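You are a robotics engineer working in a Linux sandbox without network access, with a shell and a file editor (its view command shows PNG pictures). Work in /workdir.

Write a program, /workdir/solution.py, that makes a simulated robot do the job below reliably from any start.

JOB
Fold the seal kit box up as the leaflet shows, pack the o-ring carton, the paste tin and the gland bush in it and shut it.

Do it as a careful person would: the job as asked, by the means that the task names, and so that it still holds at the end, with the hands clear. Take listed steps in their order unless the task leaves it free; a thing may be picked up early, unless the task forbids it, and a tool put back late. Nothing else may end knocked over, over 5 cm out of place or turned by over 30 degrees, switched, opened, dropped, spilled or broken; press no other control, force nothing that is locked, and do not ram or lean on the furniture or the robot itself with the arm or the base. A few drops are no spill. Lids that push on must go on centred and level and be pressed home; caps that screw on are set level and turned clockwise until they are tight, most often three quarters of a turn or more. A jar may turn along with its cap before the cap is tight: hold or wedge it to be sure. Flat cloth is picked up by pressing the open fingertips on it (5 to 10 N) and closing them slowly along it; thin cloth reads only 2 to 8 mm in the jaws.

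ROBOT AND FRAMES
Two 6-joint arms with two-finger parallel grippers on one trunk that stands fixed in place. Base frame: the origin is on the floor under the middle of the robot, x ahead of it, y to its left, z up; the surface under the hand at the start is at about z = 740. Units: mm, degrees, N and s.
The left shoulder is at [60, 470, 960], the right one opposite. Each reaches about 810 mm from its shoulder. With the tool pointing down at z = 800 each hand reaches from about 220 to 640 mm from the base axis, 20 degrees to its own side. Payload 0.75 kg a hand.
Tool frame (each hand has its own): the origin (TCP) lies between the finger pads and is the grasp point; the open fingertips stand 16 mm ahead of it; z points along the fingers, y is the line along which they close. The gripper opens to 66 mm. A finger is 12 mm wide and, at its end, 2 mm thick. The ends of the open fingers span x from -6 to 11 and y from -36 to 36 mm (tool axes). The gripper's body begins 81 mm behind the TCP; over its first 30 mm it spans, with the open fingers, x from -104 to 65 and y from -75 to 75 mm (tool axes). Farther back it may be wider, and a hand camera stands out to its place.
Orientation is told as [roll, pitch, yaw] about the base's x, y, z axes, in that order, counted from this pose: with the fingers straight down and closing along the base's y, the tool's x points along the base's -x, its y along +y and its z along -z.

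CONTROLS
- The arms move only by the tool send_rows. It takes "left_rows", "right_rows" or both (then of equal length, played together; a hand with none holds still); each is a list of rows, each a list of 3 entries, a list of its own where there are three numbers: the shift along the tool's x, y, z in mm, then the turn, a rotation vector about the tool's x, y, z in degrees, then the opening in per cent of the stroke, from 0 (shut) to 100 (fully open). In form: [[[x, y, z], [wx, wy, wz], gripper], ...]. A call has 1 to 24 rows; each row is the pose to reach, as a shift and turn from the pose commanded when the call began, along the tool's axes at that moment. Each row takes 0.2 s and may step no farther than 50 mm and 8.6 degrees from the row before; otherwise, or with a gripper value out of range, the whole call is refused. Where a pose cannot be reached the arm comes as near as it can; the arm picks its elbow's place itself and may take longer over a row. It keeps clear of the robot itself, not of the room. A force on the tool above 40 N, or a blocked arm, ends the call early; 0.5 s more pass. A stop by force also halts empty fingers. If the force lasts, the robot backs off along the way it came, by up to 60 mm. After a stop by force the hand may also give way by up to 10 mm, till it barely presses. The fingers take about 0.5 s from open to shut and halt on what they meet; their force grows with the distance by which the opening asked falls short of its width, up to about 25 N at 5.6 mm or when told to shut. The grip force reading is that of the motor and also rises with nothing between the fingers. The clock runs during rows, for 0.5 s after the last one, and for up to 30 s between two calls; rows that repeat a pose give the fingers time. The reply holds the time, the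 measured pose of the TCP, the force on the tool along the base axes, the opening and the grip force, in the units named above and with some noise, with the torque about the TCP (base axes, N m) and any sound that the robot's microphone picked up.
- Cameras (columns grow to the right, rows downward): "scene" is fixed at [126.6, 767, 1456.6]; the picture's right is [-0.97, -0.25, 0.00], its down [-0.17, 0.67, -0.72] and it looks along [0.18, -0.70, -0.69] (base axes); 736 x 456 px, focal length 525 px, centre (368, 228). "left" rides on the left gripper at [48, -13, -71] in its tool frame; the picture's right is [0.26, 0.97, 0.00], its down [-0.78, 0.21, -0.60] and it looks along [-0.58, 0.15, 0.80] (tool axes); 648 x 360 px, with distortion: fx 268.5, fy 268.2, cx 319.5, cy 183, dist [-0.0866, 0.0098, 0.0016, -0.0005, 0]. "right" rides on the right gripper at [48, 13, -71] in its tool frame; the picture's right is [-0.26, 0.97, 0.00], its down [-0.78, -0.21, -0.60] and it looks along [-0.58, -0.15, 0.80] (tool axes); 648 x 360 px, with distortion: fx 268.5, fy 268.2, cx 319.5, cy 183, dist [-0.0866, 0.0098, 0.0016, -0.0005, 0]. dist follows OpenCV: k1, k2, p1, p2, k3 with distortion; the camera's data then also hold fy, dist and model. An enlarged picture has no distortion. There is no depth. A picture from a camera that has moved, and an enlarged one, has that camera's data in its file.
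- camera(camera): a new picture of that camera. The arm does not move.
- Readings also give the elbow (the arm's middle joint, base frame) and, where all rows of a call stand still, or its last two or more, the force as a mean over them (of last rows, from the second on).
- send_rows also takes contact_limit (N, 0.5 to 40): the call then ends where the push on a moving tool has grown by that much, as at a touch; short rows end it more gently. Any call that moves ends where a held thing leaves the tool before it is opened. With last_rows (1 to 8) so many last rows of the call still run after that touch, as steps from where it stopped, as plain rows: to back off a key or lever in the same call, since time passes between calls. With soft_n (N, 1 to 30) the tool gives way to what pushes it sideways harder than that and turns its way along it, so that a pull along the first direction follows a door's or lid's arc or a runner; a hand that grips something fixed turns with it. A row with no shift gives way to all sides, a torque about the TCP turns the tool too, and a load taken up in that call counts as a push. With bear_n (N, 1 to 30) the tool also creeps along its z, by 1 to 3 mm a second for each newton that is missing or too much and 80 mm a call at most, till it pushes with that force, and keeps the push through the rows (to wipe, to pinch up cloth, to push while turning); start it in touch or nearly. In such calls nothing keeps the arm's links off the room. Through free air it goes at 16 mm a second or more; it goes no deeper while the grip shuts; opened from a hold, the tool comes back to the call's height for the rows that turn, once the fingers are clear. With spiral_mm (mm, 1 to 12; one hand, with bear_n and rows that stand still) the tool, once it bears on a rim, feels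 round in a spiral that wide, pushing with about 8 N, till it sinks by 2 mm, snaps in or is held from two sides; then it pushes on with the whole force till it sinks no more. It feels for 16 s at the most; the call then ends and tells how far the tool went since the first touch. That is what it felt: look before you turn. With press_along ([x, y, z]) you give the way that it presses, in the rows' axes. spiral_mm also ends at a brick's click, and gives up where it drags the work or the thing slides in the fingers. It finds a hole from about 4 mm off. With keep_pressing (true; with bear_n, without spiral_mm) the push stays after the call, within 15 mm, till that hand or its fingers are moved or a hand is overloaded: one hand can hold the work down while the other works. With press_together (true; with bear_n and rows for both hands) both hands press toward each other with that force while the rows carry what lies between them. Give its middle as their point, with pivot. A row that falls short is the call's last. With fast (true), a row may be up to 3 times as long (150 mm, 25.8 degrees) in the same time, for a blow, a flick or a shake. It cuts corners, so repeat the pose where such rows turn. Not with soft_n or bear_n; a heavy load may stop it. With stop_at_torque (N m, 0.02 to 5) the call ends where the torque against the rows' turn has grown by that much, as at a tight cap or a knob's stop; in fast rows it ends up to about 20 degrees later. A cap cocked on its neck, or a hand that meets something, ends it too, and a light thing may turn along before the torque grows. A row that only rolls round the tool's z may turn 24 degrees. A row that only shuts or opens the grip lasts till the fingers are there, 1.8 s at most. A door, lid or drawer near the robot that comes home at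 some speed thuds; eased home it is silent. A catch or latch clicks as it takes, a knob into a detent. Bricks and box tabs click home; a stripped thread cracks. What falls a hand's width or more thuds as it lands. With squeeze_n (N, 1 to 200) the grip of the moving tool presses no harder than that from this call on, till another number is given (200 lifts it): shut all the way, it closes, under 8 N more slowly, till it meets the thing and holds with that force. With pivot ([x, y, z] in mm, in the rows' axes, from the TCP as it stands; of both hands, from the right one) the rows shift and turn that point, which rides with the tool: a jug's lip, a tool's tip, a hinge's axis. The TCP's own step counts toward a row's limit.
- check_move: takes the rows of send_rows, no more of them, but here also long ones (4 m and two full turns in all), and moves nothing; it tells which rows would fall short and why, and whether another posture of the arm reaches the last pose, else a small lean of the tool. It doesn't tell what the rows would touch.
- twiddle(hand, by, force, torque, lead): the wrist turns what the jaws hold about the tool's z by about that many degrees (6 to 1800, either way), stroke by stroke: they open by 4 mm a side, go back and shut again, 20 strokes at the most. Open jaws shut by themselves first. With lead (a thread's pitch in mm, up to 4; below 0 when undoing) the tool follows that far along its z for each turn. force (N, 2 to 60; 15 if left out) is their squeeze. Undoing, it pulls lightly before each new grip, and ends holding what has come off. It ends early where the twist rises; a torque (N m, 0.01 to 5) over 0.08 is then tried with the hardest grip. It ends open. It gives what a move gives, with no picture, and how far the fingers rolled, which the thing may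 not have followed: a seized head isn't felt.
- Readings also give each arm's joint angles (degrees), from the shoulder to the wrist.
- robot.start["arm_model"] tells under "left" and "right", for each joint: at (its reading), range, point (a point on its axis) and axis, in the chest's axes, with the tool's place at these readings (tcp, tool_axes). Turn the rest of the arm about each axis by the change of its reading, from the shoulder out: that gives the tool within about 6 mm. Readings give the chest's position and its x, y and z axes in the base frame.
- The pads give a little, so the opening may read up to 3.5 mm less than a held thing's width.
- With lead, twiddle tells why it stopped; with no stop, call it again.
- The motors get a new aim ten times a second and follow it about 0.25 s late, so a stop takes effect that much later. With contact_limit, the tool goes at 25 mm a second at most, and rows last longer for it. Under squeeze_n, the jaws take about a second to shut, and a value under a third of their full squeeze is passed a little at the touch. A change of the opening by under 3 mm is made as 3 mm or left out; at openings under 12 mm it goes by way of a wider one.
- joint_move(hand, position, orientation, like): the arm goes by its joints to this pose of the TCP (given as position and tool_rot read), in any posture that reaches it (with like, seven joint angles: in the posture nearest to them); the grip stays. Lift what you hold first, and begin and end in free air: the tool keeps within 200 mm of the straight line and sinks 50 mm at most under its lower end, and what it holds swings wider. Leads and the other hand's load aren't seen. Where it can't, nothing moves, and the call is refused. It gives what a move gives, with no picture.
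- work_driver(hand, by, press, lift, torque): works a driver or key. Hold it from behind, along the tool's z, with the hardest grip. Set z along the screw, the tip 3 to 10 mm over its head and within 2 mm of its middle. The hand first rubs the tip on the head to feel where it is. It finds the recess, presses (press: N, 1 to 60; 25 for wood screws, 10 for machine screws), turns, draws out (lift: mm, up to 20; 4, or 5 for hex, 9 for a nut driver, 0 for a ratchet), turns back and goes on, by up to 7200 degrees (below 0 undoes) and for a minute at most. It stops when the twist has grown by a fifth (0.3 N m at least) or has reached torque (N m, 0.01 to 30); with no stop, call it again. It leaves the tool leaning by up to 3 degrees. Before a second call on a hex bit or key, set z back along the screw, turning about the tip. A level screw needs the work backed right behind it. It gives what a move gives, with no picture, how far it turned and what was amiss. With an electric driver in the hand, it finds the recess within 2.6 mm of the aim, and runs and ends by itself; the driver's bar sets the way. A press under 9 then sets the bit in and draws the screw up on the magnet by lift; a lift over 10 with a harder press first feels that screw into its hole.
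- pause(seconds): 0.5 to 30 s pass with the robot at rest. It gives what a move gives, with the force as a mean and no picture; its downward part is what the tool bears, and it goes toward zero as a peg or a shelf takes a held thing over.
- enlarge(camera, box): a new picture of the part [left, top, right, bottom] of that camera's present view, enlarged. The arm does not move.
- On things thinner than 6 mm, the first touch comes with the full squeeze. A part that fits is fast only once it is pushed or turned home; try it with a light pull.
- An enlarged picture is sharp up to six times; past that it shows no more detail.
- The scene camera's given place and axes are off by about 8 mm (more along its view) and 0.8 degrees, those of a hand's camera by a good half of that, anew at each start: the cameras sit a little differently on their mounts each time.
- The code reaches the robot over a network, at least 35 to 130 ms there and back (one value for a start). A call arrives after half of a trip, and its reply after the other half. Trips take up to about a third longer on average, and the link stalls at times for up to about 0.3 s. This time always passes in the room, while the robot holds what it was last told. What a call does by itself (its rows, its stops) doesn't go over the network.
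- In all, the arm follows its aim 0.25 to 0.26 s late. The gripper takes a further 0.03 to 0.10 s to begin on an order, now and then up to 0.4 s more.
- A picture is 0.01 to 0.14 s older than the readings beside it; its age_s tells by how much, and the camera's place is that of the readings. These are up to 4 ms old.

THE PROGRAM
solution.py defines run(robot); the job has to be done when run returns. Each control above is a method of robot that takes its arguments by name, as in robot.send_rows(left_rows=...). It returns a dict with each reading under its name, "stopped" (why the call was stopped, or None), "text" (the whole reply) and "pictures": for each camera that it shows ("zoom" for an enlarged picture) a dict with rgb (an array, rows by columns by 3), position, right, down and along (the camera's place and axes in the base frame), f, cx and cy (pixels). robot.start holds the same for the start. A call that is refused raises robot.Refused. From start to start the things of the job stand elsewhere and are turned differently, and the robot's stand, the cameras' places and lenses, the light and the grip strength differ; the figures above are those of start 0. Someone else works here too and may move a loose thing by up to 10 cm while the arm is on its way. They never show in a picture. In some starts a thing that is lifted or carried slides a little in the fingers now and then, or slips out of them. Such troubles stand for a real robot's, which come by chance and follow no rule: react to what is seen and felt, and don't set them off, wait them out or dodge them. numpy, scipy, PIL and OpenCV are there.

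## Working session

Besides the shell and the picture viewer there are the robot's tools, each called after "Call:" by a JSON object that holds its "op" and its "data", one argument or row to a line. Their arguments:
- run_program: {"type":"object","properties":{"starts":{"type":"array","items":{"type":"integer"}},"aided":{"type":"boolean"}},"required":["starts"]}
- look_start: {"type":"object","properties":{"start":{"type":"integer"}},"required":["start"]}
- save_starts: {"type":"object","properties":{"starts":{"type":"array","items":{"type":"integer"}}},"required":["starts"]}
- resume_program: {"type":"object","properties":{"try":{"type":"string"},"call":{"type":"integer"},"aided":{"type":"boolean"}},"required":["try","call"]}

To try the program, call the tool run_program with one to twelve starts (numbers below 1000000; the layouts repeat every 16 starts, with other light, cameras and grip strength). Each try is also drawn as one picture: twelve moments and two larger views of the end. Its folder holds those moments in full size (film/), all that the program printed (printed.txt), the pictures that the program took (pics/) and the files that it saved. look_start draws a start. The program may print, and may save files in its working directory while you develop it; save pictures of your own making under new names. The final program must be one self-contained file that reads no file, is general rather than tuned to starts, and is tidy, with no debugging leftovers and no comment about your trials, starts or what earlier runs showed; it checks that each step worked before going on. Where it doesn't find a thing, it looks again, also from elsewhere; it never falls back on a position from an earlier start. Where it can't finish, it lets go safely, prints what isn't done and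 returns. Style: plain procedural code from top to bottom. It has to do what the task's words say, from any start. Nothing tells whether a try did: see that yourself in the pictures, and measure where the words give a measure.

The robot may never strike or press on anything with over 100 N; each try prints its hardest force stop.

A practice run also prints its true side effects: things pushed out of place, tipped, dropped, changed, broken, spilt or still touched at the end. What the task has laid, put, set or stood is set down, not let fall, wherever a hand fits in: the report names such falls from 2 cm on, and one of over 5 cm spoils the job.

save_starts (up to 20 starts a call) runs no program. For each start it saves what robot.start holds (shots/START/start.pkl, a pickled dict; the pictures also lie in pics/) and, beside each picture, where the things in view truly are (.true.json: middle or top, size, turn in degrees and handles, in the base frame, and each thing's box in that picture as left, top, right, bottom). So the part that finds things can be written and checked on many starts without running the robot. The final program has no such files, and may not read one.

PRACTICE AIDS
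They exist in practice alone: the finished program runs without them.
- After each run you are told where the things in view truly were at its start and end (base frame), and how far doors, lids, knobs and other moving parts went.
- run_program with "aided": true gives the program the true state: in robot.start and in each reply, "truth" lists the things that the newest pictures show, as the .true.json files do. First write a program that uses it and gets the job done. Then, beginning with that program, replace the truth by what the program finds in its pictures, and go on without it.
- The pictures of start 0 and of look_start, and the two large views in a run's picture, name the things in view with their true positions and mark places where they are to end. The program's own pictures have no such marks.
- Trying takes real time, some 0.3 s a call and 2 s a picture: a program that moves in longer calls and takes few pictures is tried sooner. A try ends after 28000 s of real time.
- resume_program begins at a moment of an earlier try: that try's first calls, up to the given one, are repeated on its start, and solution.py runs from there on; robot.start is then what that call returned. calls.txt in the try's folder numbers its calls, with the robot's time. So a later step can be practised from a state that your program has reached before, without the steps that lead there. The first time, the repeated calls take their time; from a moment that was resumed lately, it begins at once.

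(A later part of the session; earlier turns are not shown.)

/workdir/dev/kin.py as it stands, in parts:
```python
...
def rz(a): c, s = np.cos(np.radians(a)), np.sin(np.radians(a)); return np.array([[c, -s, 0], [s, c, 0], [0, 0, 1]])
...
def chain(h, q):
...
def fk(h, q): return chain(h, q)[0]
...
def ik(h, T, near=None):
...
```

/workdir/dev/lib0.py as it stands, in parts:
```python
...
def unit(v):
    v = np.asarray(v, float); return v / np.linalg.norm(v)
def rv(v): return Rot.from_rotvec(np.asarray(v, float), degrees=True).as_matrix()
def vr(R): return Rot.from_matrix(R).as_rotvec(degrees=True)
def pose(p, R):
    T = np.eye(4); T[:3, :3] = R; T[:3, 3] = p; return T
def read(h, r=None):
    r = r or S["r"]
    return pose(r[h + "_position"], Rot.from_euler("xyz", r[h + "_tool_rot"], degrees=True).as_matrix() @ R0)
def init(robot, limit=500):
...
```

Call:
{"op": "run_program", "data": {
  "starts": [12,8],
  "aided": true
}}

```text
start 12: the program ran to its end; ended at 89 s after 53 calls; force stops 0; side effects: none; picture: runs/006_start12/film.png
truly, at the start (base frame, mm): seal kit box middle [312.0, 55.0, 741.0], turned -3.0 degrees; o-ring carton middle [492.0, -113.0, 750.0], turned -86.0 degrees; seal kit box inside top [312.0, 57.0, 743.0], turned -3.0 degrees; paste tin middle [343.0, -240.0, 749.0], turned -52.0 degrees; gland bush middle [261.0, -166.0, 750.0], turned -93.0 degrees; jack ram middle [432.0, -407.0, 820.0], turned -90.0 degrees; seal kit box inner wall middle [302.0, -109.0, 741.0], turned to -0.0 degrees (shut 90.0, open 0.0); seal kit box wall top middle [304.0, -81.0, 741.0], turned to -0.0 degrees (shut 90.0, open 0.0); wiper ring middle [344.0, -409.0, 769.0], turned -90.0 degrees; seal kit box right front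 ear middle [417.0, -58.0, 741.0], turned to -0.0 degrees (shut 90.0, open 0.0); seal kit box front wall middle [306.0, -52.0, 741.0], turned to -0.0 degrees (shut 90.0, open 0.0); seal kit box left side middle [200.0, 62.0, 741.0], turned to -0.0 degrees (shut 90.0, open 0.0); seal kit box back wall middle [318.0, 162.0, 741.0], turned to -0.0 degrees (shut 90.0, open 0.0); oil tank middle [512.0, -417.0, 808.0], turned -90.0 degrees; seal kit box left front ear middle [194.0, -46.0, 741.0], turned to -0.0 degrees (shut 90.0, open 0.0); seal kit box left back ear middle [206.0, 168.0, 741.0], turned to 0.0 degrees (shut 90.0, open 0.0)
truly, at the end (base frame, mm): seal kit box middle [312.0, 55.0, 741.0], turned -3.0 degrees; o-ring carton middle [492.0, -113.0, 750.0], turned -86.0 degrees; seal kit box inside top [312.0, 57.0, 743.0], turned -3.0 degrees; paste tin middle [343.0, -240.0, 749.0], turned -52.0 degrees; gland bush middle [261.0, -166.0, 750.0], turned -93.0 degrees; seal kit box front wall middle [306.0, -52.0, 741.0], turned to -0.0 degrees (shut 90.0, open 0.0); seal kit box wall top middle [304.0, -81.0, 741.0], turned to -0.0 degrees (shut 90.0, open 0.0); seal kit box inner wall middle [302.0, -109.0, 741.0], turned to -0.0 degrees (shut 90.0, open 0.0); seal kit box left front ear middle [194.0, -46.0, 741.0], turned to -0.0 degrees (shut 90.0, open 0.0); seal kit box left side middle [200.0, 62.0, 741.0], turned to -0.0 degrees (shut 90.0, open 0.0); seal kit box right front ear middle [417.0, -58.0, 741.0], turned to -0.0 degrees (shut 90.0, open 0.0); seal kit box right side middle [424.0, 49.0, 741.0], turned to 0.0 degrees (shut 90.0, open 0.0); seal kit box back wall middle [318.0, 162.0, 741.0], turned to -0.0 degrees (shut 90.0, open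 0.0); seal kit box left back ear middle [206.0, 168.0, 741.0], turned to 0.0 degrees (shut 90.0, open 0.0); seal kit box right back ear middle [430.0, 156.0, 741.0], turned to 0.0 degrees (shut 90.0, open 0.0); seal kit box lid middle [323.0, 264.0, 741.0], turned to 0.0 degrees (shut 90.0, open 0.0)
truly, parts that move: seal kit box inner wall turns from 90 (shut) to 0 (open) degrees: -0 at the start, -0 to -0 on the way, -0 at the end; seal kit box wall top turns from 90 (shut) to 0 (open) degrees: -0 at the start, -0 to -0 on the way, -0 at the end; seal kit box right front ear turns from 90 (shut) to 0 (open) degrees: -0 at the start, -0 to -0 on the way, -0 at the end; seal kit box front wall turns from 90 (shut) to 0 (open) degrees: -0 at the start, -0 to -0 on the way, -0 at the end; seal kit box left side turns from 90 (shut) to 0 (open) degrees: -0 at the start, -0 to -0 on the way, -0 at the end; seal kit box back wall turns from 90 (shut) to 0 (open) degrees: -0 at the start, -0 to -0 on the way, -0 at the end; seal kit box left front ear turns from 90 (shut) to 0 (open) degrees: -0 at the start, -0 to -0 on the way, -0 at the end; seal kit box left back ear turns from 90 (shut) to 0 (open) degrees: 0 at the start, 0 to 0 on the way, 0 at the end

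 right t 12.3 read [313.3 -27.8 833.3] read-cmd [-1.7  0.9 -9.5] [-0.9  0.7 -0.2] F [6.6, 9.4, -2.8] w 66.0
 right t 17.5 read [301.1  57.4 917.1] read-cmd [ 2.7 -1.3 -0.8] [-0.4 -0.2 -0.6] F [-6.1, -13.2, -1.7] w 66.0
 right t 25.0 read [318.1  60.7 847. ] read-cmd [ -1.8  -0.2 -12.5] [-1.7  0.   0.5] F [5.3, 10.4, -2.3] w 66.0
 right t 27.9 read [299.2 -35.9 856.8] read-cmd [ 0.2  2.8 -7.2] [-0.9  0.2 -0.1] F [5.2, 6.9, -2.8] w 66.0
 right t 30.3 read [341.2  55.9 839.8] read-cmd [ 1.8 -3.2 -1.1] [-0.4  0.1  0.3] F [-6.4, -12.6, -0.2] w 66.0
 right t 33.2 read [299.6 -41.6 841.6] read-cmd [-0.6  1.8 -8.2] [-1.2  0.3 -0.3] F [3.7, 7.2, -1.8] w 66.0
 right t 37.2 read [286.8 -12.5 878.6] read-cmd [  1.9  -6.  -13.1] [-1.8  0.5 -0.5] F [0.2, -0.1, -4.7] w 66.0
 right t 39.9 read [298.1  36.8 903.8] read-cmd [4.6 0.2 3.5] [ 0.2 -0.1 -0.9] F [0.3, -1.3, 2.1] w 66.0
 right t 42.4 read [305.2  31.6 875.3] read-cmd [-1.  -0.5 -0.6] [-0.9 -0.7  0.7] F [-2.5, -9.5, 1.1] w 66.0
 right t 44.0 read [295.3  -2.1 911.1] read-cmd [ -0.7  -2.1 -14.4] [-1.7 -0.  -0. ] F [-0.1, 0.6, -3.0] w 66.0
 right t 48.6 read [252.7  56.4 868.7] read-cmd [ 4.6 -0.4 -0.2] [-0.2 -0.7 -0.1] F [-3.2, -7.0, 0.7] w 66.0
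 right t 53.1 read [318.2  35.5 881. ] read-cmd [ 3.5 -0.1 -1.2] [-0.1 -0.2 -0.5] F [0.0, 2.5, 1.9] w 66.0
 right t 56.3 read [346.   41.1 836.4] read-cmd [  0.2  -1.3 -13.1] [-1.9  0.2  0.5] F [7.0, 13.5, -2.3] w 66.0
 right t 60.6 read [344.1   7.5 865. ] read-cmd [1.3 2.4 1.6] [ 0.1 -0.8  0.6] F [2.2, 1.3, 2.8] w 66.0
 right t 62.5 read [289.7  51.4 862.3] read-cmd [  2.   -0.9 -11.7] [-1.   0.5  0.5] F [6.9, 9.7, -2.6] w 66.0
 right t 65.3 read [283.4 -29.6 880.1] read-cmd [-0.2  3.3 -8.9] [-0.8  0.2 -0.1] F [6.2, 8.1, -2.0] w 66.0
 right t 72.0 read [312.   33.  914.1] read-cmd [ 3.2  0.3 -0.9] [-0.5 -0.4 -0.7] F [-5.2, -14.7, -1.7] w 66.0
 right t 79.2 read [355.1 -15.7 860.5] read-cmd [ -0.    1.2 -11.3] [-1.  -0.   0.6] F [8.5, 9.5, -2.9] w 66.0
 right t 80.9 read [245.5  27.2 906.5] read-cmd [ -2.6  -3.  -16.4] [-1.6  0.5  0.4] F [0.8, -0.1, -3.1] w 66.0
 right t 82.4 read [274.5  -9.9 874.4] read-cmd [ 1.1 -1.2 -9.8] [-1.2 -0.3 -0.3] F [5.3, 11.0, -0.9] w 66.0
 right t 84.0 read [256.1 110.8 858.6] read-cmd [ 0.5 -2.  -1.9] [-0.9 -0.   0.4] F [-3.4, -14.5, -0.5] w 66.0
 right t 89.3 read [288.9   0.9 867.5] read-cmd [-0.5  0.4 -7.3] [-1.   0.1 -0.3] F [2.4, 8.2, -3.2] w 66.0
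taken dict_keys(['stopped', 'text', 'taken', 'truth', 'pictures', 'move', 'hand', 'cmd'])

start 8: the program ran to its end; ended at 112 s after 56 calls; force stops 0; side effects: none; picture: runs/006_start8/film.png
truly, at the start (base frame, mm): seal kit box middle [327.0, 69.0, 741.0], turned 11.0 degrees; o-ring carton middle [529.0, -208.0, 750.0], turned 18.0 degrees; seal kit box inside top [326.0, 71.0, 743.0], turned 11.0 degrees; paste tin middle [356.0, -185.0, 749.0], turned -154.0 degrees; gland bush middle [249.0, -192.0, 750.0], turned -139.0 degrees; jack ram middle [382.0, -307.0, 820.0], turned -90.0 degrees; oil tank middle [462.0, -317.0, 808.0], turned -90.0 degrees; wiper ring middle [294.0, -309.0, 769.0], turned -90.0 degrees; seal kit box front wall middle [347.0, -36.0, 741.0], turned to -0.0 degrees (shut 90.0, open 0.0); seal kit box right side middle [437.0, 90.0, 741.0], turned to 0.0 degrees (shut 90.0, open 0.0); ram cylinder middle [466.0, -407.0, 805.0], turned -90.0 degrees; seal kit box wall top middle [352.0, -64.0, 741.0], turned to -0.0 degrees (shut 90.0, open 0.0); seal kit box back wall middle [307.0, 175.0, 741.0], turned to -0.0 degrees (shut 90.0, open 0.0); seal kit box left side middle [216.0, 48.0, 741.0], turned to 0.0 degrees (shut 90.0, open 0.0); top nut middle [374.0, -399.0, 771.0], turned -90.0 degrees; jack parts board middle [374.0, -359.0, 755.0], turned -90.0 degrees
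truly, at the end (base frame, mm): seal kit box middle [327.0, 69.0, 741.0], turned 11.0 degrees; o-ring carton middle [529.0, -208.0, 750.0], turned 18.0 degrees; seal kit box inside top [326.0, 71.0, 743.0], turned 11.0 degrees; paste tin middle [356.0, -185.0, 749.0], turned -154.0 degrees; gland bush middle [249.0, -192.0, 750.0], turned -139.0 degrees; seal kit box front wall middle [347.0, -36.0, 741.0], turned to -0.0 degrees (shut 90.0, open 0.0); seal kit box wall top middle [352.0, -64.0, 741.0], turned to -0.0 degrees (shut 90.0, open 0.0); seal kit box inner wall middle [357.0, -92.0, 741.0], turned to -0.0 degrees (shut 90.0, open 0.0); seal kit box left front ear middle [237.0, -57.0, 741.0], turned to -0.0 degrees (shut 90.0, open 0.0); seal kit box right front ear middle [457.0, -15.0, 741.0], turned to -0.0 degrees (shut 90.0, open 0.0); seal kit box left side middle [216.0, 48.0, 741.0], turned to 0.0 degrees (shut 90.0, open 0.0); seal kit box right side middle [437.0, 90.0, 741.0], turned to 0.0 degrees (shut 90.0, open 0.0); seal kit box back wall middle [307.0, 175.0, 741.0], turned to -0.0 degrees (shut 90.0, open 0.0); seal kit box left back ear middle [197.0, 153.0, 741.0], turned to 0.0 degrees (shut 90.0, open 0.0); seal kit box right back ear middle [417.0, 195.0, 741.0], turned to 0.0 degrees (shut 90.0, open 0.0); jack ram middle [382.0, -307.0, 820.0], turned -90.0 degrees
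truly, parts that move: seal kit box front wall turns from 90 (shut) to 0 (open) degrees: -0 at the start, -0 to -0 on the way, -0 at the end; seal kit box right side turns from 90 (shut) to 0 (open) degrees: 0 at the start, 0 to 0 on the way, 0 at the end; seal kit box wall top turns from 90 (shut) to 0 (open) degrees: -0 at the start, -0 to -0 on the way, -0 at the end; seal kit box back wall turns from 90 (shut) to 0 (open) degrees: -0 at the start, -0 to -0 on the way, -0 at the end; seal kit box left side turns from 90 (shut) to 0 (open) degrees: 0 at the start, 0 to 0 on the way, 0 at the end; seal kit box inner wall turns from 90 (shut) to 0 (open) degrees: -0 at the start, -0 to -0 on the way, -0 at the end; seal kit box left front ear turns from 90 (shut) to 0 (open) degrees: -0 at the start, -0 to -0 on the way, -0 at the end; seal kit box right front ear turns from 90 (shut) to 0 (open) degrees: -0 at the start, -0 to -0 on the way, -0 at the end
 16.3 read [274.   47.8 900.4] read-cmd [ 0.2 -0.6 -2.9] [-0.7 -0.5  0.7] F [-6.7, -15.0, -2.7] w 66.0
 right t 18.0 read [338.7  -6.9 827.5] read-cmd [ 4.3 -0.7 -6.6] [-1.1 -0.3 -0.5] F [5.6, 8.3, 0.2] w 66.0
 right t 19.9 read [269.4  50.2 924.5] read-cmd [-3.7  0.  -2.1] [-0.7  0.   0.5] F [-3.6, -15.2, -1.5] w 66.0
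 right t 22.4 read [311.1 -25.3 860.4] read-cmd [  2.1   0.1 -10.3] [-1.4 -0.1 -0.3] F [4.7, 10.0, -1.7] w 66.0
 right t 25.9 read [319.   52.5 910.2] read-cmd [ 3.  -3.6 -2.2] [-0.8 -0.1 -0.8] F [-1.7, -6.7, -0.5] w 66.0
 right t 34.5 read [331.6  98.4 883.5] read-cmd [-0.3 -0.6 -3.5] [-1.1 -0.4  0.6] F [-6.8, -14.8, -1.6] w 66.0
 right t 38.4 read [379.8   4.1 861.8] read-cmd [ 3.   0.5 -0.2] [-0.5 -0.7 -0.4] F [2.7, 3.7, 1.8] w 66.0
 right t 43.1 read [276.   16.5 884.5] read-cmd [  3.2   0.1 -11.1] [-1.   0.  -0.7] F [2.2, 10.5, -0.9] w 66.0
 right t 46.3 read [309.4   9.3 848.7] read-cmd [ 0.2 -3.3 -1.8] [-1.3 -0.5  0.6] F [-2.8, -10.0, 0.1] w 66.0
 right t 48.8 read [369.1  -7.2 842.5] read-cmd [ 4.6 -0.4  3.8] [-0.4 -1.1  0.1] F [2.2, 1.9, 1.9] w 66.0
 right t 50.1 read [319.1 -17.5 889.4] read-cmd [ -0.2  -2.9 -16.7] [-1.3  0.5 -0.2] F [-0.6, -0.9, -4.2] w 66.0
 right t 54.5 read [355.4  34.9 836.6] read-cmd [ 5.1 -0.4  2.8] [ 0.1 -0.8  0.3] F [2.1, 1.7, 2.1] w 66.0
 right t 63.0 read [352.5   8.6 838.9] read-cmd [-1.8 -1.1 -2.3] [-1.   0.  -0.2] F [-7.8, -10.0, 0.4] w 66.0
 right t 70.1 read [367.8   9.4 914.8] read-cmd [-1.4 -0.6 -3.6] [-0.7 -0.3  0.7] F [-9.7, -11.0, -1.3] w 66.0
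 right t 74.2 read [304.3   8.7 882.9] read-cmd [3.3 1.2 0.6] [ 0.2 -0.3 -0.4] F [-0.7, 0.2, 1.2] w 66.0
 right t 78.3 read [273.1  47.4 891. ] read-cmd [  4.9  -1.9 -12. ] [-1.1 -0.3 -1. ] F [2.5, 9.9, -2.1] w 66.0
 right t 80.6 read [356.2  52.9 838.4] read-cmd [ 3.5 -0.6 -1.1] [-0.8 -0.2 -0.6] F [-8.5, -14.5, -0.4] w 66.0
 right t 89.9 read [304.7  50.4 841.9] read-cmd [  3.9  -3.8 -15.1] [-1.5 -0.   0.5] F [7.9, 12.8, -1.4] w 66.0
 right t 95.2 read [292.4 -13.8 856.3] read-cmd [ -1.1  -2.2 -13.9] [-2.   0.5 -0.2] F [-0.3, 0.3, -3.9] w 66.0
 right t 98.0 read [341.4 -10.6 855.6] read-cmd [-0.5 -0.5 -8.7] [-1.1  0.3 -0.4] F [3.7, 8.0, -2.0] w 66.0
 right t 104.3 read [303.3 -17.2 833.6] read-cmd [ 3.2 -1.4 -8.3] [-1.2 -0.3  0.6] F [3.7, 6.8, -2.1] w 66.0
 right t 111.6 read [336.2 -18.8 871.5] read-cmd [ 2.7 -4.4 -0. ] [-0.5 -0.1 -0.8] F [-5.4, -9.2, -0.5] w 66.0
taken dict_keys(['stopped', 'text', 'taken', 'truth', 'pictures', 'move', 'hand', 'cmd'])
```

```bash
cd /workdir; python3 -c "
from PIL import Image
import glob
fs=sorted(glob.glob('runs/005_start12/pics/*left.png'))[1:13]
W=Image.new('RGB',(486*3,270*4))
for i,f in enumerate(fs): W.paste(Image.open(f).resize((486,270)),((i%3)*486,(i//3)*270))
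W.save('tmp/a.png')"
```

```text
(no output)
```

View /workdir/tmp/a.png

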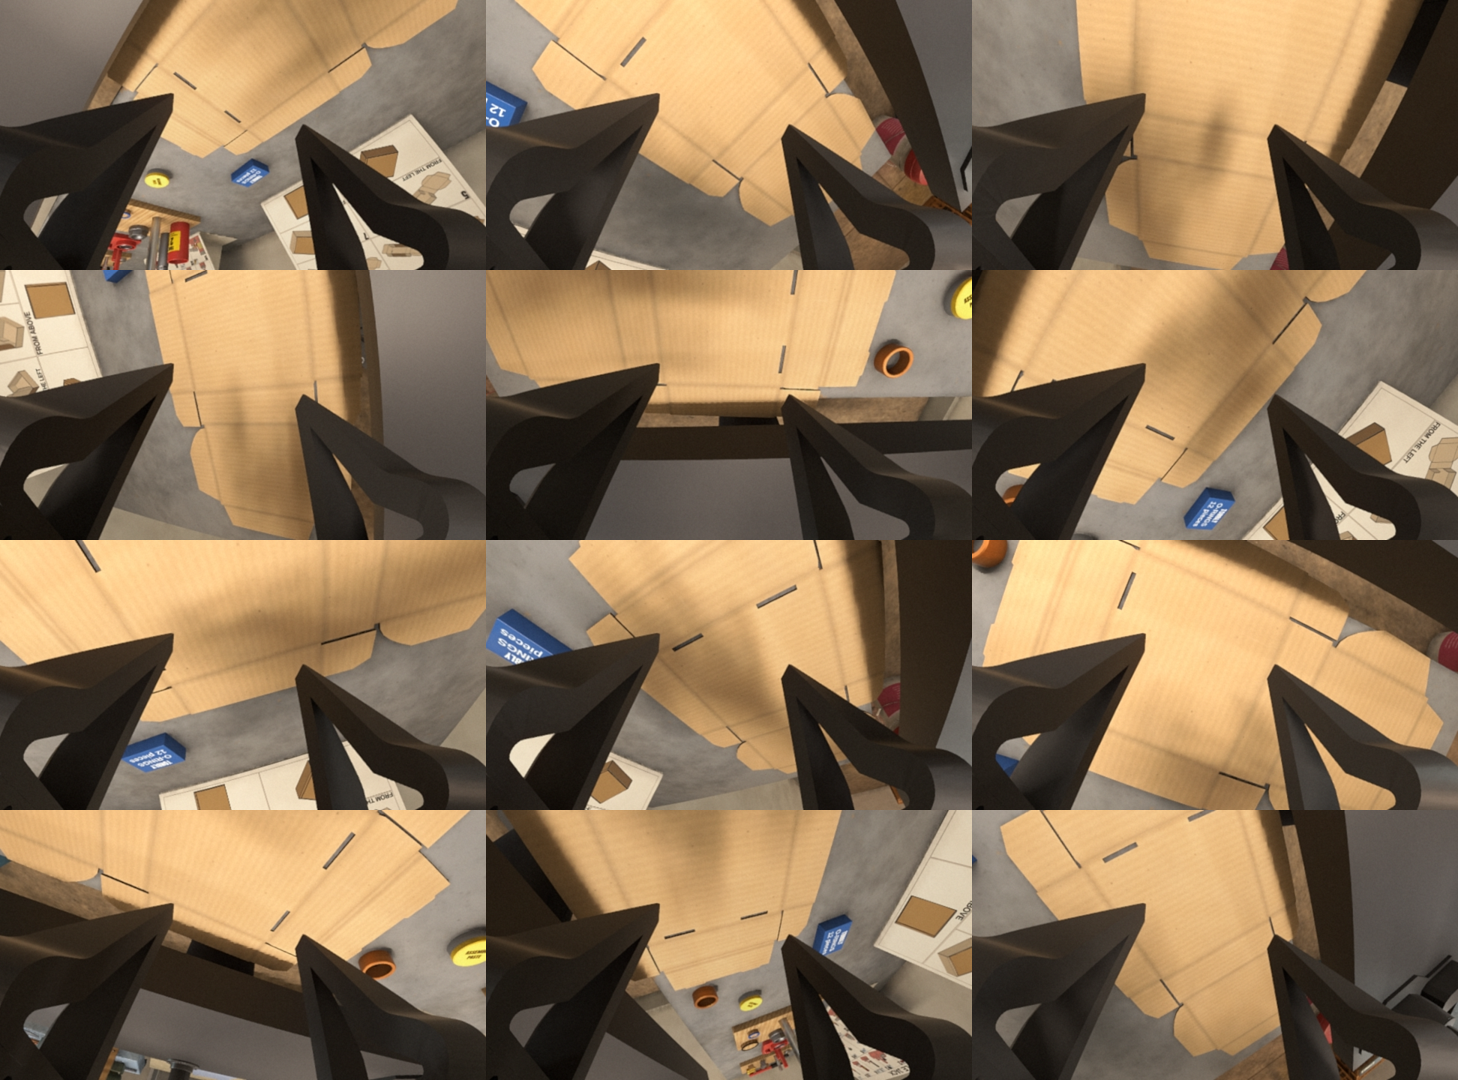

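```bash
cd /workdir; cat > dev/vis.py <<'EOF'
from scipy.ndimage import map_coordinates
TH = 1.3
def mirror(half): return half + [(-u, v) for u, v in half[::-1]]
PANELS = {"base": (None, None, None, mirror([(86.5, -81.5), (86.5, 81.6)])),
    "front": ("base", (0, -81.5), (-1, 0), mirror([(88.4, -132.5), (88.4, -85), (86.5, -81.5)])),
    "top": ("front", (0, -132.5), (-1, 0), mirror([(83.8, -139.4), (84, -132.5)])),
    "inner": ("top", (0, -139.4), (-1, 0), mirror([(80.2, -190.6), (83.8, -139.4)])),
    "back": ("base", (0, 81.6), (1, 0), mirror([(86.3, 81.6), (86.3, 132.4)])),
    "lid": ("back", (0, 132.4), (1, 0), mirror([(82.3, 132.4), (82.3, 286)])),
    "flap": ("lid", (0, 286), (1, 0), mirror([(76.9, 286), (65.4, 328.8)]))}
for k, s in (("far", 1), ("near", -1)):
    flip = lambda poly: [(s * u, v) for u, v in poly[::s]]
    PANELS[k] = ("base", (86.5 * s, 0), (0, -s), flip([(86.5, -79.5), (137.5, -79.5), (137.5, 79.5), (86.5, 79.5)]))
    PANELS[k + "F"] = (k, (0, -78.3), (-1, 0), flip([(89.7, -140), (125.2, -140), (135.6, -119.5), (135.6, -78.3), (89.7, -78.3)]))
    PANELS[k + "B"] = (k, (0, 78.3), (1, 0), flip([(89.7, 78.3), (135.5, 78.3), (135.5, 116.5), (125.2, 136.6), (89.7, 136.6)]))
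    PANELS[k + "W"] = ("lid", (81.6 * s, 0), (0, -s), flip([(81.6, 139.4), (91, 141), (98.6, 146.2), (107, 155), (115, 168), (124.6, 186.4), (124.6, 262.2), (81.6, 280)]))
def panel_poses(ang):
    out = {}
    for k, (par, piv, ax, _) in PANELS.items():
        if par is None: out[k] = np.eye(4); continue
        R = rv(np.r_[ax, 0] * ang.get(k, 0.0)); p = np.r_[piv, 0]
        out[k] = out[par] @ pose(p - R @ p, R)
    return out
def tf(T, P): return np.asarray(P, float) @ T[:3, :3].T + T[:3, 3]
def cam_pose(pic):
    U, _, Vt = np.linalg.svd(np.column_stack([pic["right"], pic["down"], pic["along"]]))
    return pose(pic["position"], U @ Vt)
def project(pic, Pc):
    z = np.maximum(Pc[..., 2], 1e-3); x, y = Pc[..., 0] / z, Pc[..., 1] / z
    k1, k2, p1, p2 = pic.get("dist", [0] * 4)[:4]
    r2 = np.minimum(x * x + y * y, 4); g = 1 + k1 * r2 + k2 * r2 * r2
    return np.stack([pic["f"] * (x * g + 2 * p1 * x * y + p2 * (r2 + 2 * x * x)) + pic["cx"] - 0.5,
                     pic.get("fy", pic["f"]) * (y * g + 2 * p2 * x * y + p1 * (r2 + 2 * y * y)) + pic["cy"] - 0.5], -1)
def flat_edges(step=4):
    half = [(0, -190.6), (29.5, -190.6), None, (33, -193.7), (63, -193.7), None, (66, -190.6), (80.2, -190.6), (83.9, -136), None, (88.4, -134), (88.4, -87), None,
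            (89.7, -82), (89.7, -140), (125.2, -140), (135.6, -119.5), (135.6, -81), None, (137.5, -79), (137.5, 79), None, (135.5, 81), (135.5, 116.5), (125.2, 136.6), (89.7, 136.6), (89.7, 82), None,
            (86.3, 82), (86.3, 134), None, (83, 139.4), (91, 141), (98.6, 146.2), (107, 155), (115, 168), (124.6, 186.4), (124.6, 262.2), (82.6, 279.8), None, (76.6, 287.4), (65.4, 328.8), (0, 328.8), None,
            (29.2, -78.5), (29.2, -74), (66, -74), (66, -78.5), (29.2, -78.5)]
    P, N = [], []
    for a, b in zip(half, half[1:]):
        if a is None or b is None: continue
        a, b = np.array(a, float), np.array(b, float); L = np.linalg.norm(b - a); n = max(1, int(L / step)); d = (b - a) / L
        for t in (np.arange(n) + 0.5) / n:
            for s in (1, -1):
                P.append(np.r_[(a + (b - a) * t) * [s, 1], TH]); N.append([s * d[1], -d[0], 0])
    return np.array(P), np.array(N)
def cardness(rgb):
    f = cv2.GaussianBlur(rgb.astype("f4"), (0, 0), 0.7)
    return np.maximum(f[..., 0] - f[..., 2], 0)
def delta(x): return pose(x[:3], rv(x[3:6]))
def fit_flat(pic, C, mask, ranges=(30, 20, 12, 8, 5, 3, 3), prior=(15, 5)):
    """C: camera in the box frame"""
    P, N = flat_edges(); img = cardness(pic["rgb"]); H, W = img.shape
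    piv = pose([0, 0, 100], np.eye(3)); x = np.zeros(6)
    def pr(x, Q): return project(pic, tf(np.linalg.inv(C @ piv @ delta(x) @ np.linalg.inv(piv)), Q))
    for rng in ranges:
        p = pr(x, P); Tn = np.cross([0, 0, 1], N); t = pr(x, P + Tn) - p; n = np.stack([t[:, 1], -t[:, 0]], 1); n /= np.linalg.norm(n, axis=1)[:, None] + 1e-9
        n *= np.sign(((pr(x, P + N) - p) * n).sum(1))[:, None]
        ok = (p[:, 0] > 3) & (p[:, 0] < W - 4) & (p[:, 1] > 3) & (p[:, 1] < H - 4)
        s = np.arange(-rng - 2, rng + 2.1, 0.5); q = p[:, None] + n[:, None] * s[None, :, None]
        v = map_coordinates(img, [q[..., 1], q[..., 0]], order=1, mode="nearest")
        m = map_coordinates(mask.astype("f4"), [q[..., 1], q[..., 0]], order=0, cval=1) > 0
        ok &= ~m[:, len(s) // 2]
        g = (v[:, :-4] - v[:, 4:]) / (v.max(1)[:, None] + 15) * ~m[:, 2:-2]; ss = s[2:-2]
        j = (g * np.exp(-0.5 * (ss / rng) ** 2)).argmax(1).clip(1, len(ss) - 2); i = np.arange(len(P))
        a, b, c = g[i, j - 1], g[i, j], g[i, j + 1]
        d = ss[j] + 0.5 * np.clip(0.5 * (a - c) / np.minimum(a - 2 * b + c, -1e-6), -1, 1)
        seen = ok.copy(); ok &= b > 0.12
        tgt = p + n * d[:, None]
        for _ in range(4):
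            p0 = pr(x, P[ok]); r = ((tgt[ok] - p0) * n[ok]).sum(1)
            J = np.stack([((pr(x + e * 0.01, P[ok]) - p0) * n[ok]).sum(1) / 0.01 for e in np.eye(6)], 1)
            sg = max(0.4, rng / 5); w = 1 / (1 + (r / sg) ** 2) / sg ** 2 * 0.25
            pw = 1 / np.repeat(prior, 3) ** 2
            A = J.T @ (J * w[:, None]) + np.diag(pw)
            x = x + np.linalg.solve(A, J.T @ (r * w) - pw * x)
    return C @ piv @ delta(x) @ np.linalg.inv(piv), dict(good=(abs(r) < 1).sum(), seen=seen.sum(), rms=np.sqrt(np.mean(r[abs(r) < 1] ** 2)), sd=np.sqrt(np.diag(np.linalg.inv(A))), p=pr(x, P), ok=ok, r=r, P=P, N=N)
EOF
cat > tmp/cal1.py <<'EOF'
import glob, json, sys
for f in ('lib0','kin','vis'): exec(open(f'dev/{f}.py').read())
np.set_printoptions(precision=2)
BOX={12:(312,55,-3.4),8:(327,69,11)}
out={}
for st in (12,8):
  for h,run in (('left','005'),('right','006')):
    fs=sorted(glob.glob(f'runs/{run}_start{st}/pics/*{h}.png'))
    pics=[dict(json.load(open(f[:-3]+'json')),rgb=cv2.imread(f)[...,::-1]) for f in fs]
    mask=np.percentile([p['rgb'].max(2) for p in pics],80,axis=0)<75
    mask=cv2.dilate(cv2.morphologyEx(mask.astype('u1'),cv2.MORPH_OPEN,np.ones((3,3))),np.ones((7,7)))
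    B=pose([BOX[st][0],BOX[st][1],741.3],rz(BOX[st][2]))
    d0=pickle.load(open(f'shots/{st}/start.pkl','rb')); X=np.linalg.inv(read(h,d0))@cam_pose(d0['pictures'][h])
    ims=[]; rec=[]
    for p in pics[1:]:
        C0=np.linalg.inv(B)@cam_pose(p)
        C,info=fit_flat(p,C0,mask)
        Tr=cam_pose(p)@np.linalg.inv(X); Tt=B@C@np.linalg.inv(X); q=ik(h,Tr)
        print(h,q.round(0),'dp',Tt[:3,3]-Tr[:3,3],'dR',vr(Tt[:3,:3]@Tr[:3,:3].T),info['good'],info['seen'],round(info['rms'],2),info['sd'][[0,2,3]])
        rec.append(dict(q=q,Tr=Tr,Tt=Tt,X=X,info=info,C=C,pic=p))
        im=p['rgb'][...,::-1].copy()
        for a in info['p'][info['ok']]: cv2.circle(im,tuple(np.round(a).astype(int).tolist()),1,(255,0,0),-1)
        ims.append(cv2.resize(im,(486,270),interpolation=cv2.INTER_AREA))
    out[st,h]=rec
    cv2.imwrite(f'tmp/cal_{st}_{h}.png',np.vstack([np.hstack(ims[i:i+3]) for i in (0,3,6,9)]))
pickle.dump(out,open('tmp/cal.pkl','wb'))
EOF
timeout 300 python3 tmp/cal1.py | awk 'NR%24<10'
```

```text
left [ 70.  15.  96. -12.  65.  14.] dp [-7.1   1.1   0.76] dR [-1.05  0.25 -0.13] 247 302 0.38 [1.31 0.38 0.18]
left [51. 46. 52. 12. 96. 80.] dp [-7.6  -6.66  2.32] dR [-1.37 -0.21 -0.25] 256 296 0.41 [0.52 0.22 0.13]
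left [ 54.  24. 100.   1.  48. 135.] dp [-1.53 -8.25  2.1 ] dR [-1.44 -0.15 -0.03] 131 153 0.18 [0.69 0.46 0.08]
left [ 65.  -1. 128. -18.  25. 137.] dp [-4.53 -7.89  6.14] dR [-1.45  0.86 -0.45] 210 237 0.36 [1.05 0.32 0.18]
left [  63.   26.   81.   -6.   72. -132.] dp [ 3.64 -4.86  2.62] dR [-1.7  -0.4  -0.27] 139 183 0.29 [0.54 0.66 0.3 ]
left [ 64.  41.  68. -17.  84.   2.] dp [-7.03  1.42  1.21] dR [-1.01 -0.03 -0.35] 182 212 0.28 [0.61 0.26 0.19]
left [ 60.  38.  77. -10.  67.  30.] dp [-7.82 -0.41  0.99] dR [-1.02  0.36 -0.15] 147 153 0.21 [0.48 0.41 0.23]
left [ 67.  59.  35.  -6.  93. 109.] dp [-5.74 -5.13 -9.3 ] dR [-0.67 -1.21  0.18] 166 296 0.35 [0.71 0.38 0.08]
left [48. 39. 77. 25. 82. 46.] dp [-5.5  -3.9   3.72] dR [-1.06 -0.15  0.11] 211 251 0.36 [0.3  0.12 0.13]
left [  66.   23.   99.  -26.   37. -104.] dp [ 1.88 -3.37  3.77] dR [-1.83 -0.01 -0.61] 148 214 0.33 [0.56 0.32 0.32]
right [ 75.  49.  39. -12.  90. 136.] dp [  5.87 -11.19  -8.05] dR [ 1.96  5.5  -0.24] 163 251 0.4 [1.17 0.6  0.17]
right [55. 51. 58. 40. 65. 68.] dp [8.34 2.14 2.92] dR [ 4.23  3.32 -1.92] 135 230 0.32 [0.48 0.19 0.23]
right [53. 43. 69. 18. 75. 42.] dp [ 4.08  1.81 -2.79] dR [ 3.7   4.18 -2.09] 140 163 0.4 [0.32 0.33 0.28]
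right [ 67.  49.  41.  -5.  87. -96.] dp [-4.24 -2.03 -6.57] dR [1.84 4.17 0.04] 205 290 0.37 [0.5  0.39 0.17]
right [ 64.  41.  71.  -2.  48. 131.] dp [ 6.82 -7.03 -7.66] dR [ 2.3   3.47 -2.14] 159 201 0.27 [0.52 0.31 0.13]
right [54. 28. 93. 24. 49. 29.] dp [ 8.42  3.34 -1.22] dR [ 3.22  3.3  -2.71] 187 217 0.36 [0.26 0.44 0.18]
right [63. 53. 48. -4. 71. 97.] dp [ 5.04 -7.21 -6.82] dR [ 2.97  4.21 -0.92] 188 221 0.35 [0.34 0.21 0.13]
right [61. 31. 89.  1. 54. 17.] dp [ 4.69  1.15 -4.99] dR [ 2.16  4.07 -2.72] 220 276 0.41 [0.33 0.26 0.1 ]
right [ 63.  27.  88.   3.  51. -99.] dp [-2.07  1.32 -4.52] dR [ 2.02  3.27 -2.13] 208 298 0.34 [0.38 0.4  0.13]
right [ 69.  23. 103. -31.  24. -82.] dp [ 6.52 -4.37 -9.22] dR [ 1.02  2.52 -3.57] 185 254 0.32 [0.3  0.41 0.15]
left [ 69.  27.  96. -24.  57.  72.] dp [1.71 5.29 1.37] dR [-1.02  2.83  2.59] 127 135 0.21 [0.55 0.85 0.23]
left [ 58.  22.  97. -12.  63. -11.] dp [-0.65  0.53  1.38] dR [-1.63  2.55  2.32] 205 230 0.31 [0.65 0.3  0.12]
left [43. 33. 75. 25. 78. 68.] dp [5.11 2.28 7.22] dR [-2.79  1.39  2.04] 294 299 0.43 [0.48 0.3  0.13]
left [  69.   31.   82.  -33.   68. -133.] dp [-2.23  7.77 -3.27] dR [-0.78  2.93  2.05] 244 256 0.37 [0.38 0.17 0.14]
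left [ 39.  36.  89.  33.  81. -30.] dp [ 8.61 -5.05  7.09] dR [-2.49  1.54  3.  ] 209 238 0.31 [0.39 0.33 0.1 ]
left [ 43.  51.  50.  24. 100. 123.] dp [4.94 4.44 6.81] dR [-2.86  1.83  1.95] 256 263 0.3 [0.55 0.4  0.07]
left [ 59.   8. 111.  -4.  52.  26.] dp [1.73 0.35 3.84] dR [-1.44  2.46  2.6 ] 228 262 0.35 [0.94 0.32 0.15]
left [ 43.  16. 113.  26.  50. -35.] dp [ 6.85 -0.18  6.24] dR [-2.16  1.58  3.  ] 210 234 0.35 [0.67 0.22 0.09]
left [ 60.  30.  78.   7.  78. 100.] dp [2.9  1.89 3.23] dR [-1.78  2.46  1.94] 219 229 0.33 [0.6  0.22 0.16]
left [ 46.  45.  65.   8.  98. -48.] dp [ 1.25 -3.68  4.2 ] dR [-2.54  2.13  2.26] 235 277 0.33 [0.35 0.13 0.07]
right [ 74.  47.  60. -19.  64.  91.] dp [0.55 9.1  8.89] dR [ 2.36 -1.7  -0.12] 212 249 0.31 [0.62 0.19 0.1 ]
right [ 71.  41.  66. -30.  60. -61.] dp [-7.79 11.93  5.27] dR [ 2.64 -1.96  0.01] 280 299 0.37 [0.51 0.18 0.08]
right [65. 51. 39.  7. 93. 23.] dp [ 2.38 11.2   2.32] dR [-0.03 -2.28 -2.05] 234 268 0.42 [0.47 0.21 0.12]
right [ 56.  51.  53.  10.  82. -15.] dp [-0.9  10.44 -0.15] dR [-0.42 -3.11 -1.34] 228 251 0.38 [0.31 0.19 0.09]
right [ 77.  57.  28. -26. 103.  -9.] dp [-1.52 10.97  5.36] dR [ 2.51 -3.   -0.98] 227 261 0.35 [1.1  0.27 0.3 ]
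right [ 61.  32.  82.  -2.  59. -57.] dp [-4.14 10.91  3.15] dR [ 0.94 -2.27 -0.68] 297 320 0.31 [0.39 0.22 0.05]
right [  70.   35.   72.  -22.   54. -126.] dp [-8.97  5.28  4.43] dR [ 2.73 -2.25 -0.15] 298 321 0.41 [0.36 0.26 0.16]
right [ 67.  54.  39.  -9.  73. 128.] dp [1.31 3.59 6.1 ] dR [ 1.77 -1.85 -1.35] 198 214 0.29 [0.65 0.47 0.13]
right [43. 63. 33. 42. 96.  8.] dp [-0.24  8.33 -5.61] dR [-2.54 -1.58 -1.62] 209 223 0.37 [0.33 0.32 0.15]
right [  62.   35.   75.   -9.   63. -113.] dp [-5.72  5.96  2.96] dR [ 1.55 -2.75 -0.51] 262 277 0.34 [0.29 0.32 0.13]
```

```bash
cd /workdir; cat > tmp/cal2.py <<'EOF'
from scipy.optimize import least_squares
for f in ('lib0','kin','vis'): exec(open(f'dev/{f}.py').read())
np.set_printoptions(precision=2)
D=pickle.load(open('tmp/cal.pkl','rb'))
def grav(h,q):
    T,pts,ax=chain(h,q)
    coms=[(1,(pts[1]+pts[2])/2+ (pts[2]-pts[1])*.15,0.8),(2,pts[2]+(pts[3]-pts[2])*0.55,0.75),(5,tf(T,[-8,0,-125]),0.75)]
    t=np.zeros(6)
    for j in range(6):
        for k,c,m in coms:
            if k>=j: t[j]+=np.cross(c-pts[j],[0,0,-9.81*m/1000])@ax[j]
    return t
for key,rec in D.items():
    h=key[1]; rec=[r for r in rec if r['info']['good']>0.7*r['info']['seen']]
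    G=[grav(h,r['q']) for r in rec]
    for mode in range(4):
        def res(x,raw=False):
            out=[]
            for r,g in zip(rec,G):
                q=r['q']+x[:6]
                if mode>=1: q=q+x[15:21]*g
                if mode>=3: q=q+x[27:33]*np.tanh(g/0.03)
                T=fk(h,q)
                if mode>=2:
                    _,pts,_=chain(h,q); T[:3,3]+=x[21:24]*[0,0,1]+unit(pts[2]-pts[1])*x[24]+unit(pts[3]-pts[2])*x[25]
                T=pose([312,55,0],np.eye(3))@pose([x[12],x[13],0],rz(x[14]))@pose([-312,-55,0],np.eye(3))@T@delta(x[6:12])
                e=np.r_[T[:3,3]-r['Tt'][:3,3],vr(T[:3,:3]@r['Tt'][:3,:3].T)]
                out.append(e if raw else e*[1,1,1,3,3,3])
            if raw: return np.array(out)
            return np.r_[np.ravel(out),x[:6]/10,x[6:9]/5,x[9:12]/1,x[12:15]*2,x[15:21]/3,x[21:27]/5,x[27:33]]
        s=least_squares(res,np.zeros(33),loss='soft_l1'); x=s.x
        print(key,len(rec),mode,'rms',res(x,1).std(0),'off',x[:6],'cam',x[6:12],'box',x[12:15],'\n      flex',x[15:21] if mode else '',x[23:26] if mode>1 else '',x[27:33] if mode>2 else '')
EOF
timeout 500 python3 tmp/cal2.py
```

```text
(12, 'left') 20 0 rms [0.84 0.66 0.78 0.11 0.26 0.12] off [ 0.29 -0.37  0.29  0.54 -1.18 -0.15] cam [ 6.07 -0.72  0.46 -0.22  0.26  0.  ] box [-0.34  0.91  0.09] 
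      flex   
(12, 'left') 20 1 rms [0.85 0.65 0.66 0.13 0.24 0.09] off [ 0.28 -1.04  0.66  0.52 -1.1  -0.22] cam [ 6.   -0.66  1.47 -0.24  0.27  0.  ] box [-0.19  0.32  0.13] 
      flex [-0.    0.06 -0.08  1.13  0.28  0.11]  
(12, 'left') 20 2 rms [0.83 0.63 0.65 0.12 0.24 0.09] off [ 0.27 -0.63  0.66  0.53 -1.04 -0.18] cam [ 6.12 -0.68  0.03 -0.22  0.27  0.  ] box [-0.06  0.09  0.09] 
      flex [-0.    0.05 -0.21  0.73  0.48  0.13] [ 0.35 -1.6  -0.75] 
(12, 'left') 20 3 rms [0.84 0.61 0.65 0.12 0.24 0.09] off [ 0.27 -0.6   0.71  0.53 -1.04 -0.19] cam [ 6.09 -0.7   0.12 -0.22  0.26  0.  ] box [-0.07  0.09  0.09] 
      flex [ 0.    0.05 -0.23  0.6  -0.03  0.02] [ 0.27 -1.45 -0.85] [ 0.   -0.01  0.01  0.02  0.07  0.02]
(12, 'right') 15 0 rms [0.99 0.66 0.75 0.13 0.22 0.16] off [-1.94 -1.01  0.82  5.13  0.03 -1.57] cam [-5.54 -0.97 11.55 -0.25  0.5  -0.02] box [-0.2  -0.9   0.26] 
      flex   
(12, 'right') 15 1 rms [0.99 0.64 0.68 0.14 0.23 0.16] off [-1.95 -1.54  0.6   5.11 -0.01 -1.56] cam [-5.67 -0.93 12.16 -0.27  0.52 -0.02] box [-0.14 -0.45  0.28] 
      flex [-0.    0.04  0.13  0.42  0.18  0.32]  
(12, 'right') 15 2 rms [0.93 0.56 0.62 0.12 0.22 0.16] off [-1.97 -1.78  2.23  5.16  0.25 -1.63] cam [-5.41 -0.76  9.6  -0.22  0.47 -0.02] box [0.03 0.02 0.22] 
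      flex [-0.    0.14 -0.61 -0.16 -0.2   0.65] [-0.15 -3.08 -0.17] 
(12, 'right') 15 3 rms [0.89 0.5  0.62 0.13 0.23 0.16] off [-1.97 -1.87  2.55  5.16  0.32 -1.65] cam [-5.49 -0.83  9.8  -0.2   0.46 -0.02] box [0.03 0.02 0.22] 
      flex [-0.    0.14 -0.72 -0.56 -0.76  0.09] [-0.69 -2.87 -0.3 ] [ 0.   -0.02  0.02  0.08  0.08  0.2 ]
(8, 'left') 24 0 rms [0.77 0.7  0.67 0.16 0.17 0.11] off [-1.4  -0.38  0.56  3.21 -0.4  -0.62] cam [-3.11  0.21 -3.05  0.22  0.15  0.01] box [-0.15  0.24  0.1 ] 
      flex   
(8, 'left') 24 1 rms [0.7  0.74 0.59 0.16 0.18 0.11] off [-1.4  -0.71  0.39  3.21 -0.4  -0.59] cam [-3.1   0.19 -2.96  0.22  0.15  0.01] box [-0.08  0.12  0.07] 
      flex [ 0.    0.04  0.07 -0.05  0.22 -0.18]  
(8, 'left') 24 2 rms [0.66 0.74 0.59 0.16 0.17 0.12] off [-1.41 -0.12  0.23  3.22 -0.48 -0.6 ] cam [-3.08  0.19 -2.86  0.22  0.15  0.01] box [-0.06  0.09  0.07] 
      flex [-0.   -0.    0.06  0.    0.25 -0.11] [ 0.99  0.08 -1.11] 
(8, 'left') 24 3 rms [0.68 0.72 0.59 0.17 0.17 0.12] off [-1.41 -0.17  0.21  3.22 -0.47 -0.59] cam [-3.09  0.2  -2.85  0.22  0.14  0.01] box [-0.06  0.09  0.06] 
      flex [-0.    0.    0.07 -0.22  0.06  0.  ] [ 1.07 -0.05 -0.96] [-0.   -0.    0.    0.04  0.03 -0.01]
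(8, 'right') 24 0 rms [0.79 0.83 0.97 0.15 0.26 0.13] off [ 1.17 -0.41  0.04 -2.27 -1.48  3.08] cam [-5.12  1.24  1.35  0.11  0.22  0.03] box [-0.15 -0.46  0.14] 
      flex   
(8, 'right') 24 1 rms [0.8  0.85 0.93 0.15 0.23 0.15] off [ 1.15 -1.2   1.46 -2.22 -1.43  3.  ] cam [-5.29  1.25  2.19  0.09  0.21  0.03] box [-0.1  -0.27  0.11] 
      flex [ 0.    0.08 -0.41  0.68  0.11  0.83]  
(8, 'right') 24 2 rms [0.78 0.75 0.94 0.14 0.23 0.14] off [ 1.15 -0.8   1.6  -2.22 -1.53  3.02] cam [-5.26  1.38  1.87  0.09  0.23  0.03] box [ 0.01 -0.01  0.14] 
      flex [-0.    0.1  -0.59  0.65  0.66  0.42] [ 3.54 -2.12 -0.09] 
(8, 'right') 24 3 rms [0.81 0.71 0.93 0.15 0.22 0.14] off [ 1.14 -0.8   1.48 -2.22 -1.53  3.03] cam [-5.25  1.41  1.84  0.08  0.24  0.03] box [ 0.01 -0.01  0.15] 
      flex [ 0.    0.1  -0.56  1.2   0.93  0.05] [ 3.41 -2.14 -0.07] [-0.   -0.01  0.01 -0.12 -0.03  0.06]
```

```bash
cd /workdir; cat > tmp/cal3.py <<'EOF'
for f in ('lib0','kin','vis'): exec(open(f'dev/{f}.py').read())
D=pickle.load(open('tmp/cal.pkl','rb'))
cam={(12,'left'):[6.07,-0.72,0.46,-0.22,0.26,0],(12,'right'):[-5.54,-0.97,11.55,-0.25,0.5,-0.02],(8,'left'):[-3.11,0.21,-3.05,0.22,0.15,0.01],(8,'right'):[-5.12,1.24,1.35,0.11,0.22,0.03]}
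rows=[]
for key,rec in D.items():
    im=np.mean([r['pic']['rgb'] for r in rec],0); im=(255*(im/255)**0.6).astype('u1')[...,::-1]
    pic=rec[0]['pic']; k=4; x0,y0=170,80
    big=cv2.resize(im[y0:y0+130,x0:x0+320],None,fx=k,fy=k,interpolation=cv2.INTER_CUBIC)
    for X,col in ((delta(np.array(cam[key]))@rec[0]['X'],(0,0,255)),(rec[0]['X'],(255,0,0))):
        for s in (1,-1):
            p=project(pic,tf(np.linalg.inv(X),[[6,33*s,16],[-6,33*s,16],[-6,35*s,16],[6,35*s,16]]))
            cv2.polylines(big,[np.round((p-[x0,y0]+.5)*k-.5).astype('i4')],True,col,1)
    rows.append(big)
cv2.imwrite('tmp/a.png',np.vstack(rows[:2]));cv2.imwrite('tmp/b.png',np.vstack(rows[2:]))
EOF
python3 tmp/cal3.py
```

```text
(no output)
```

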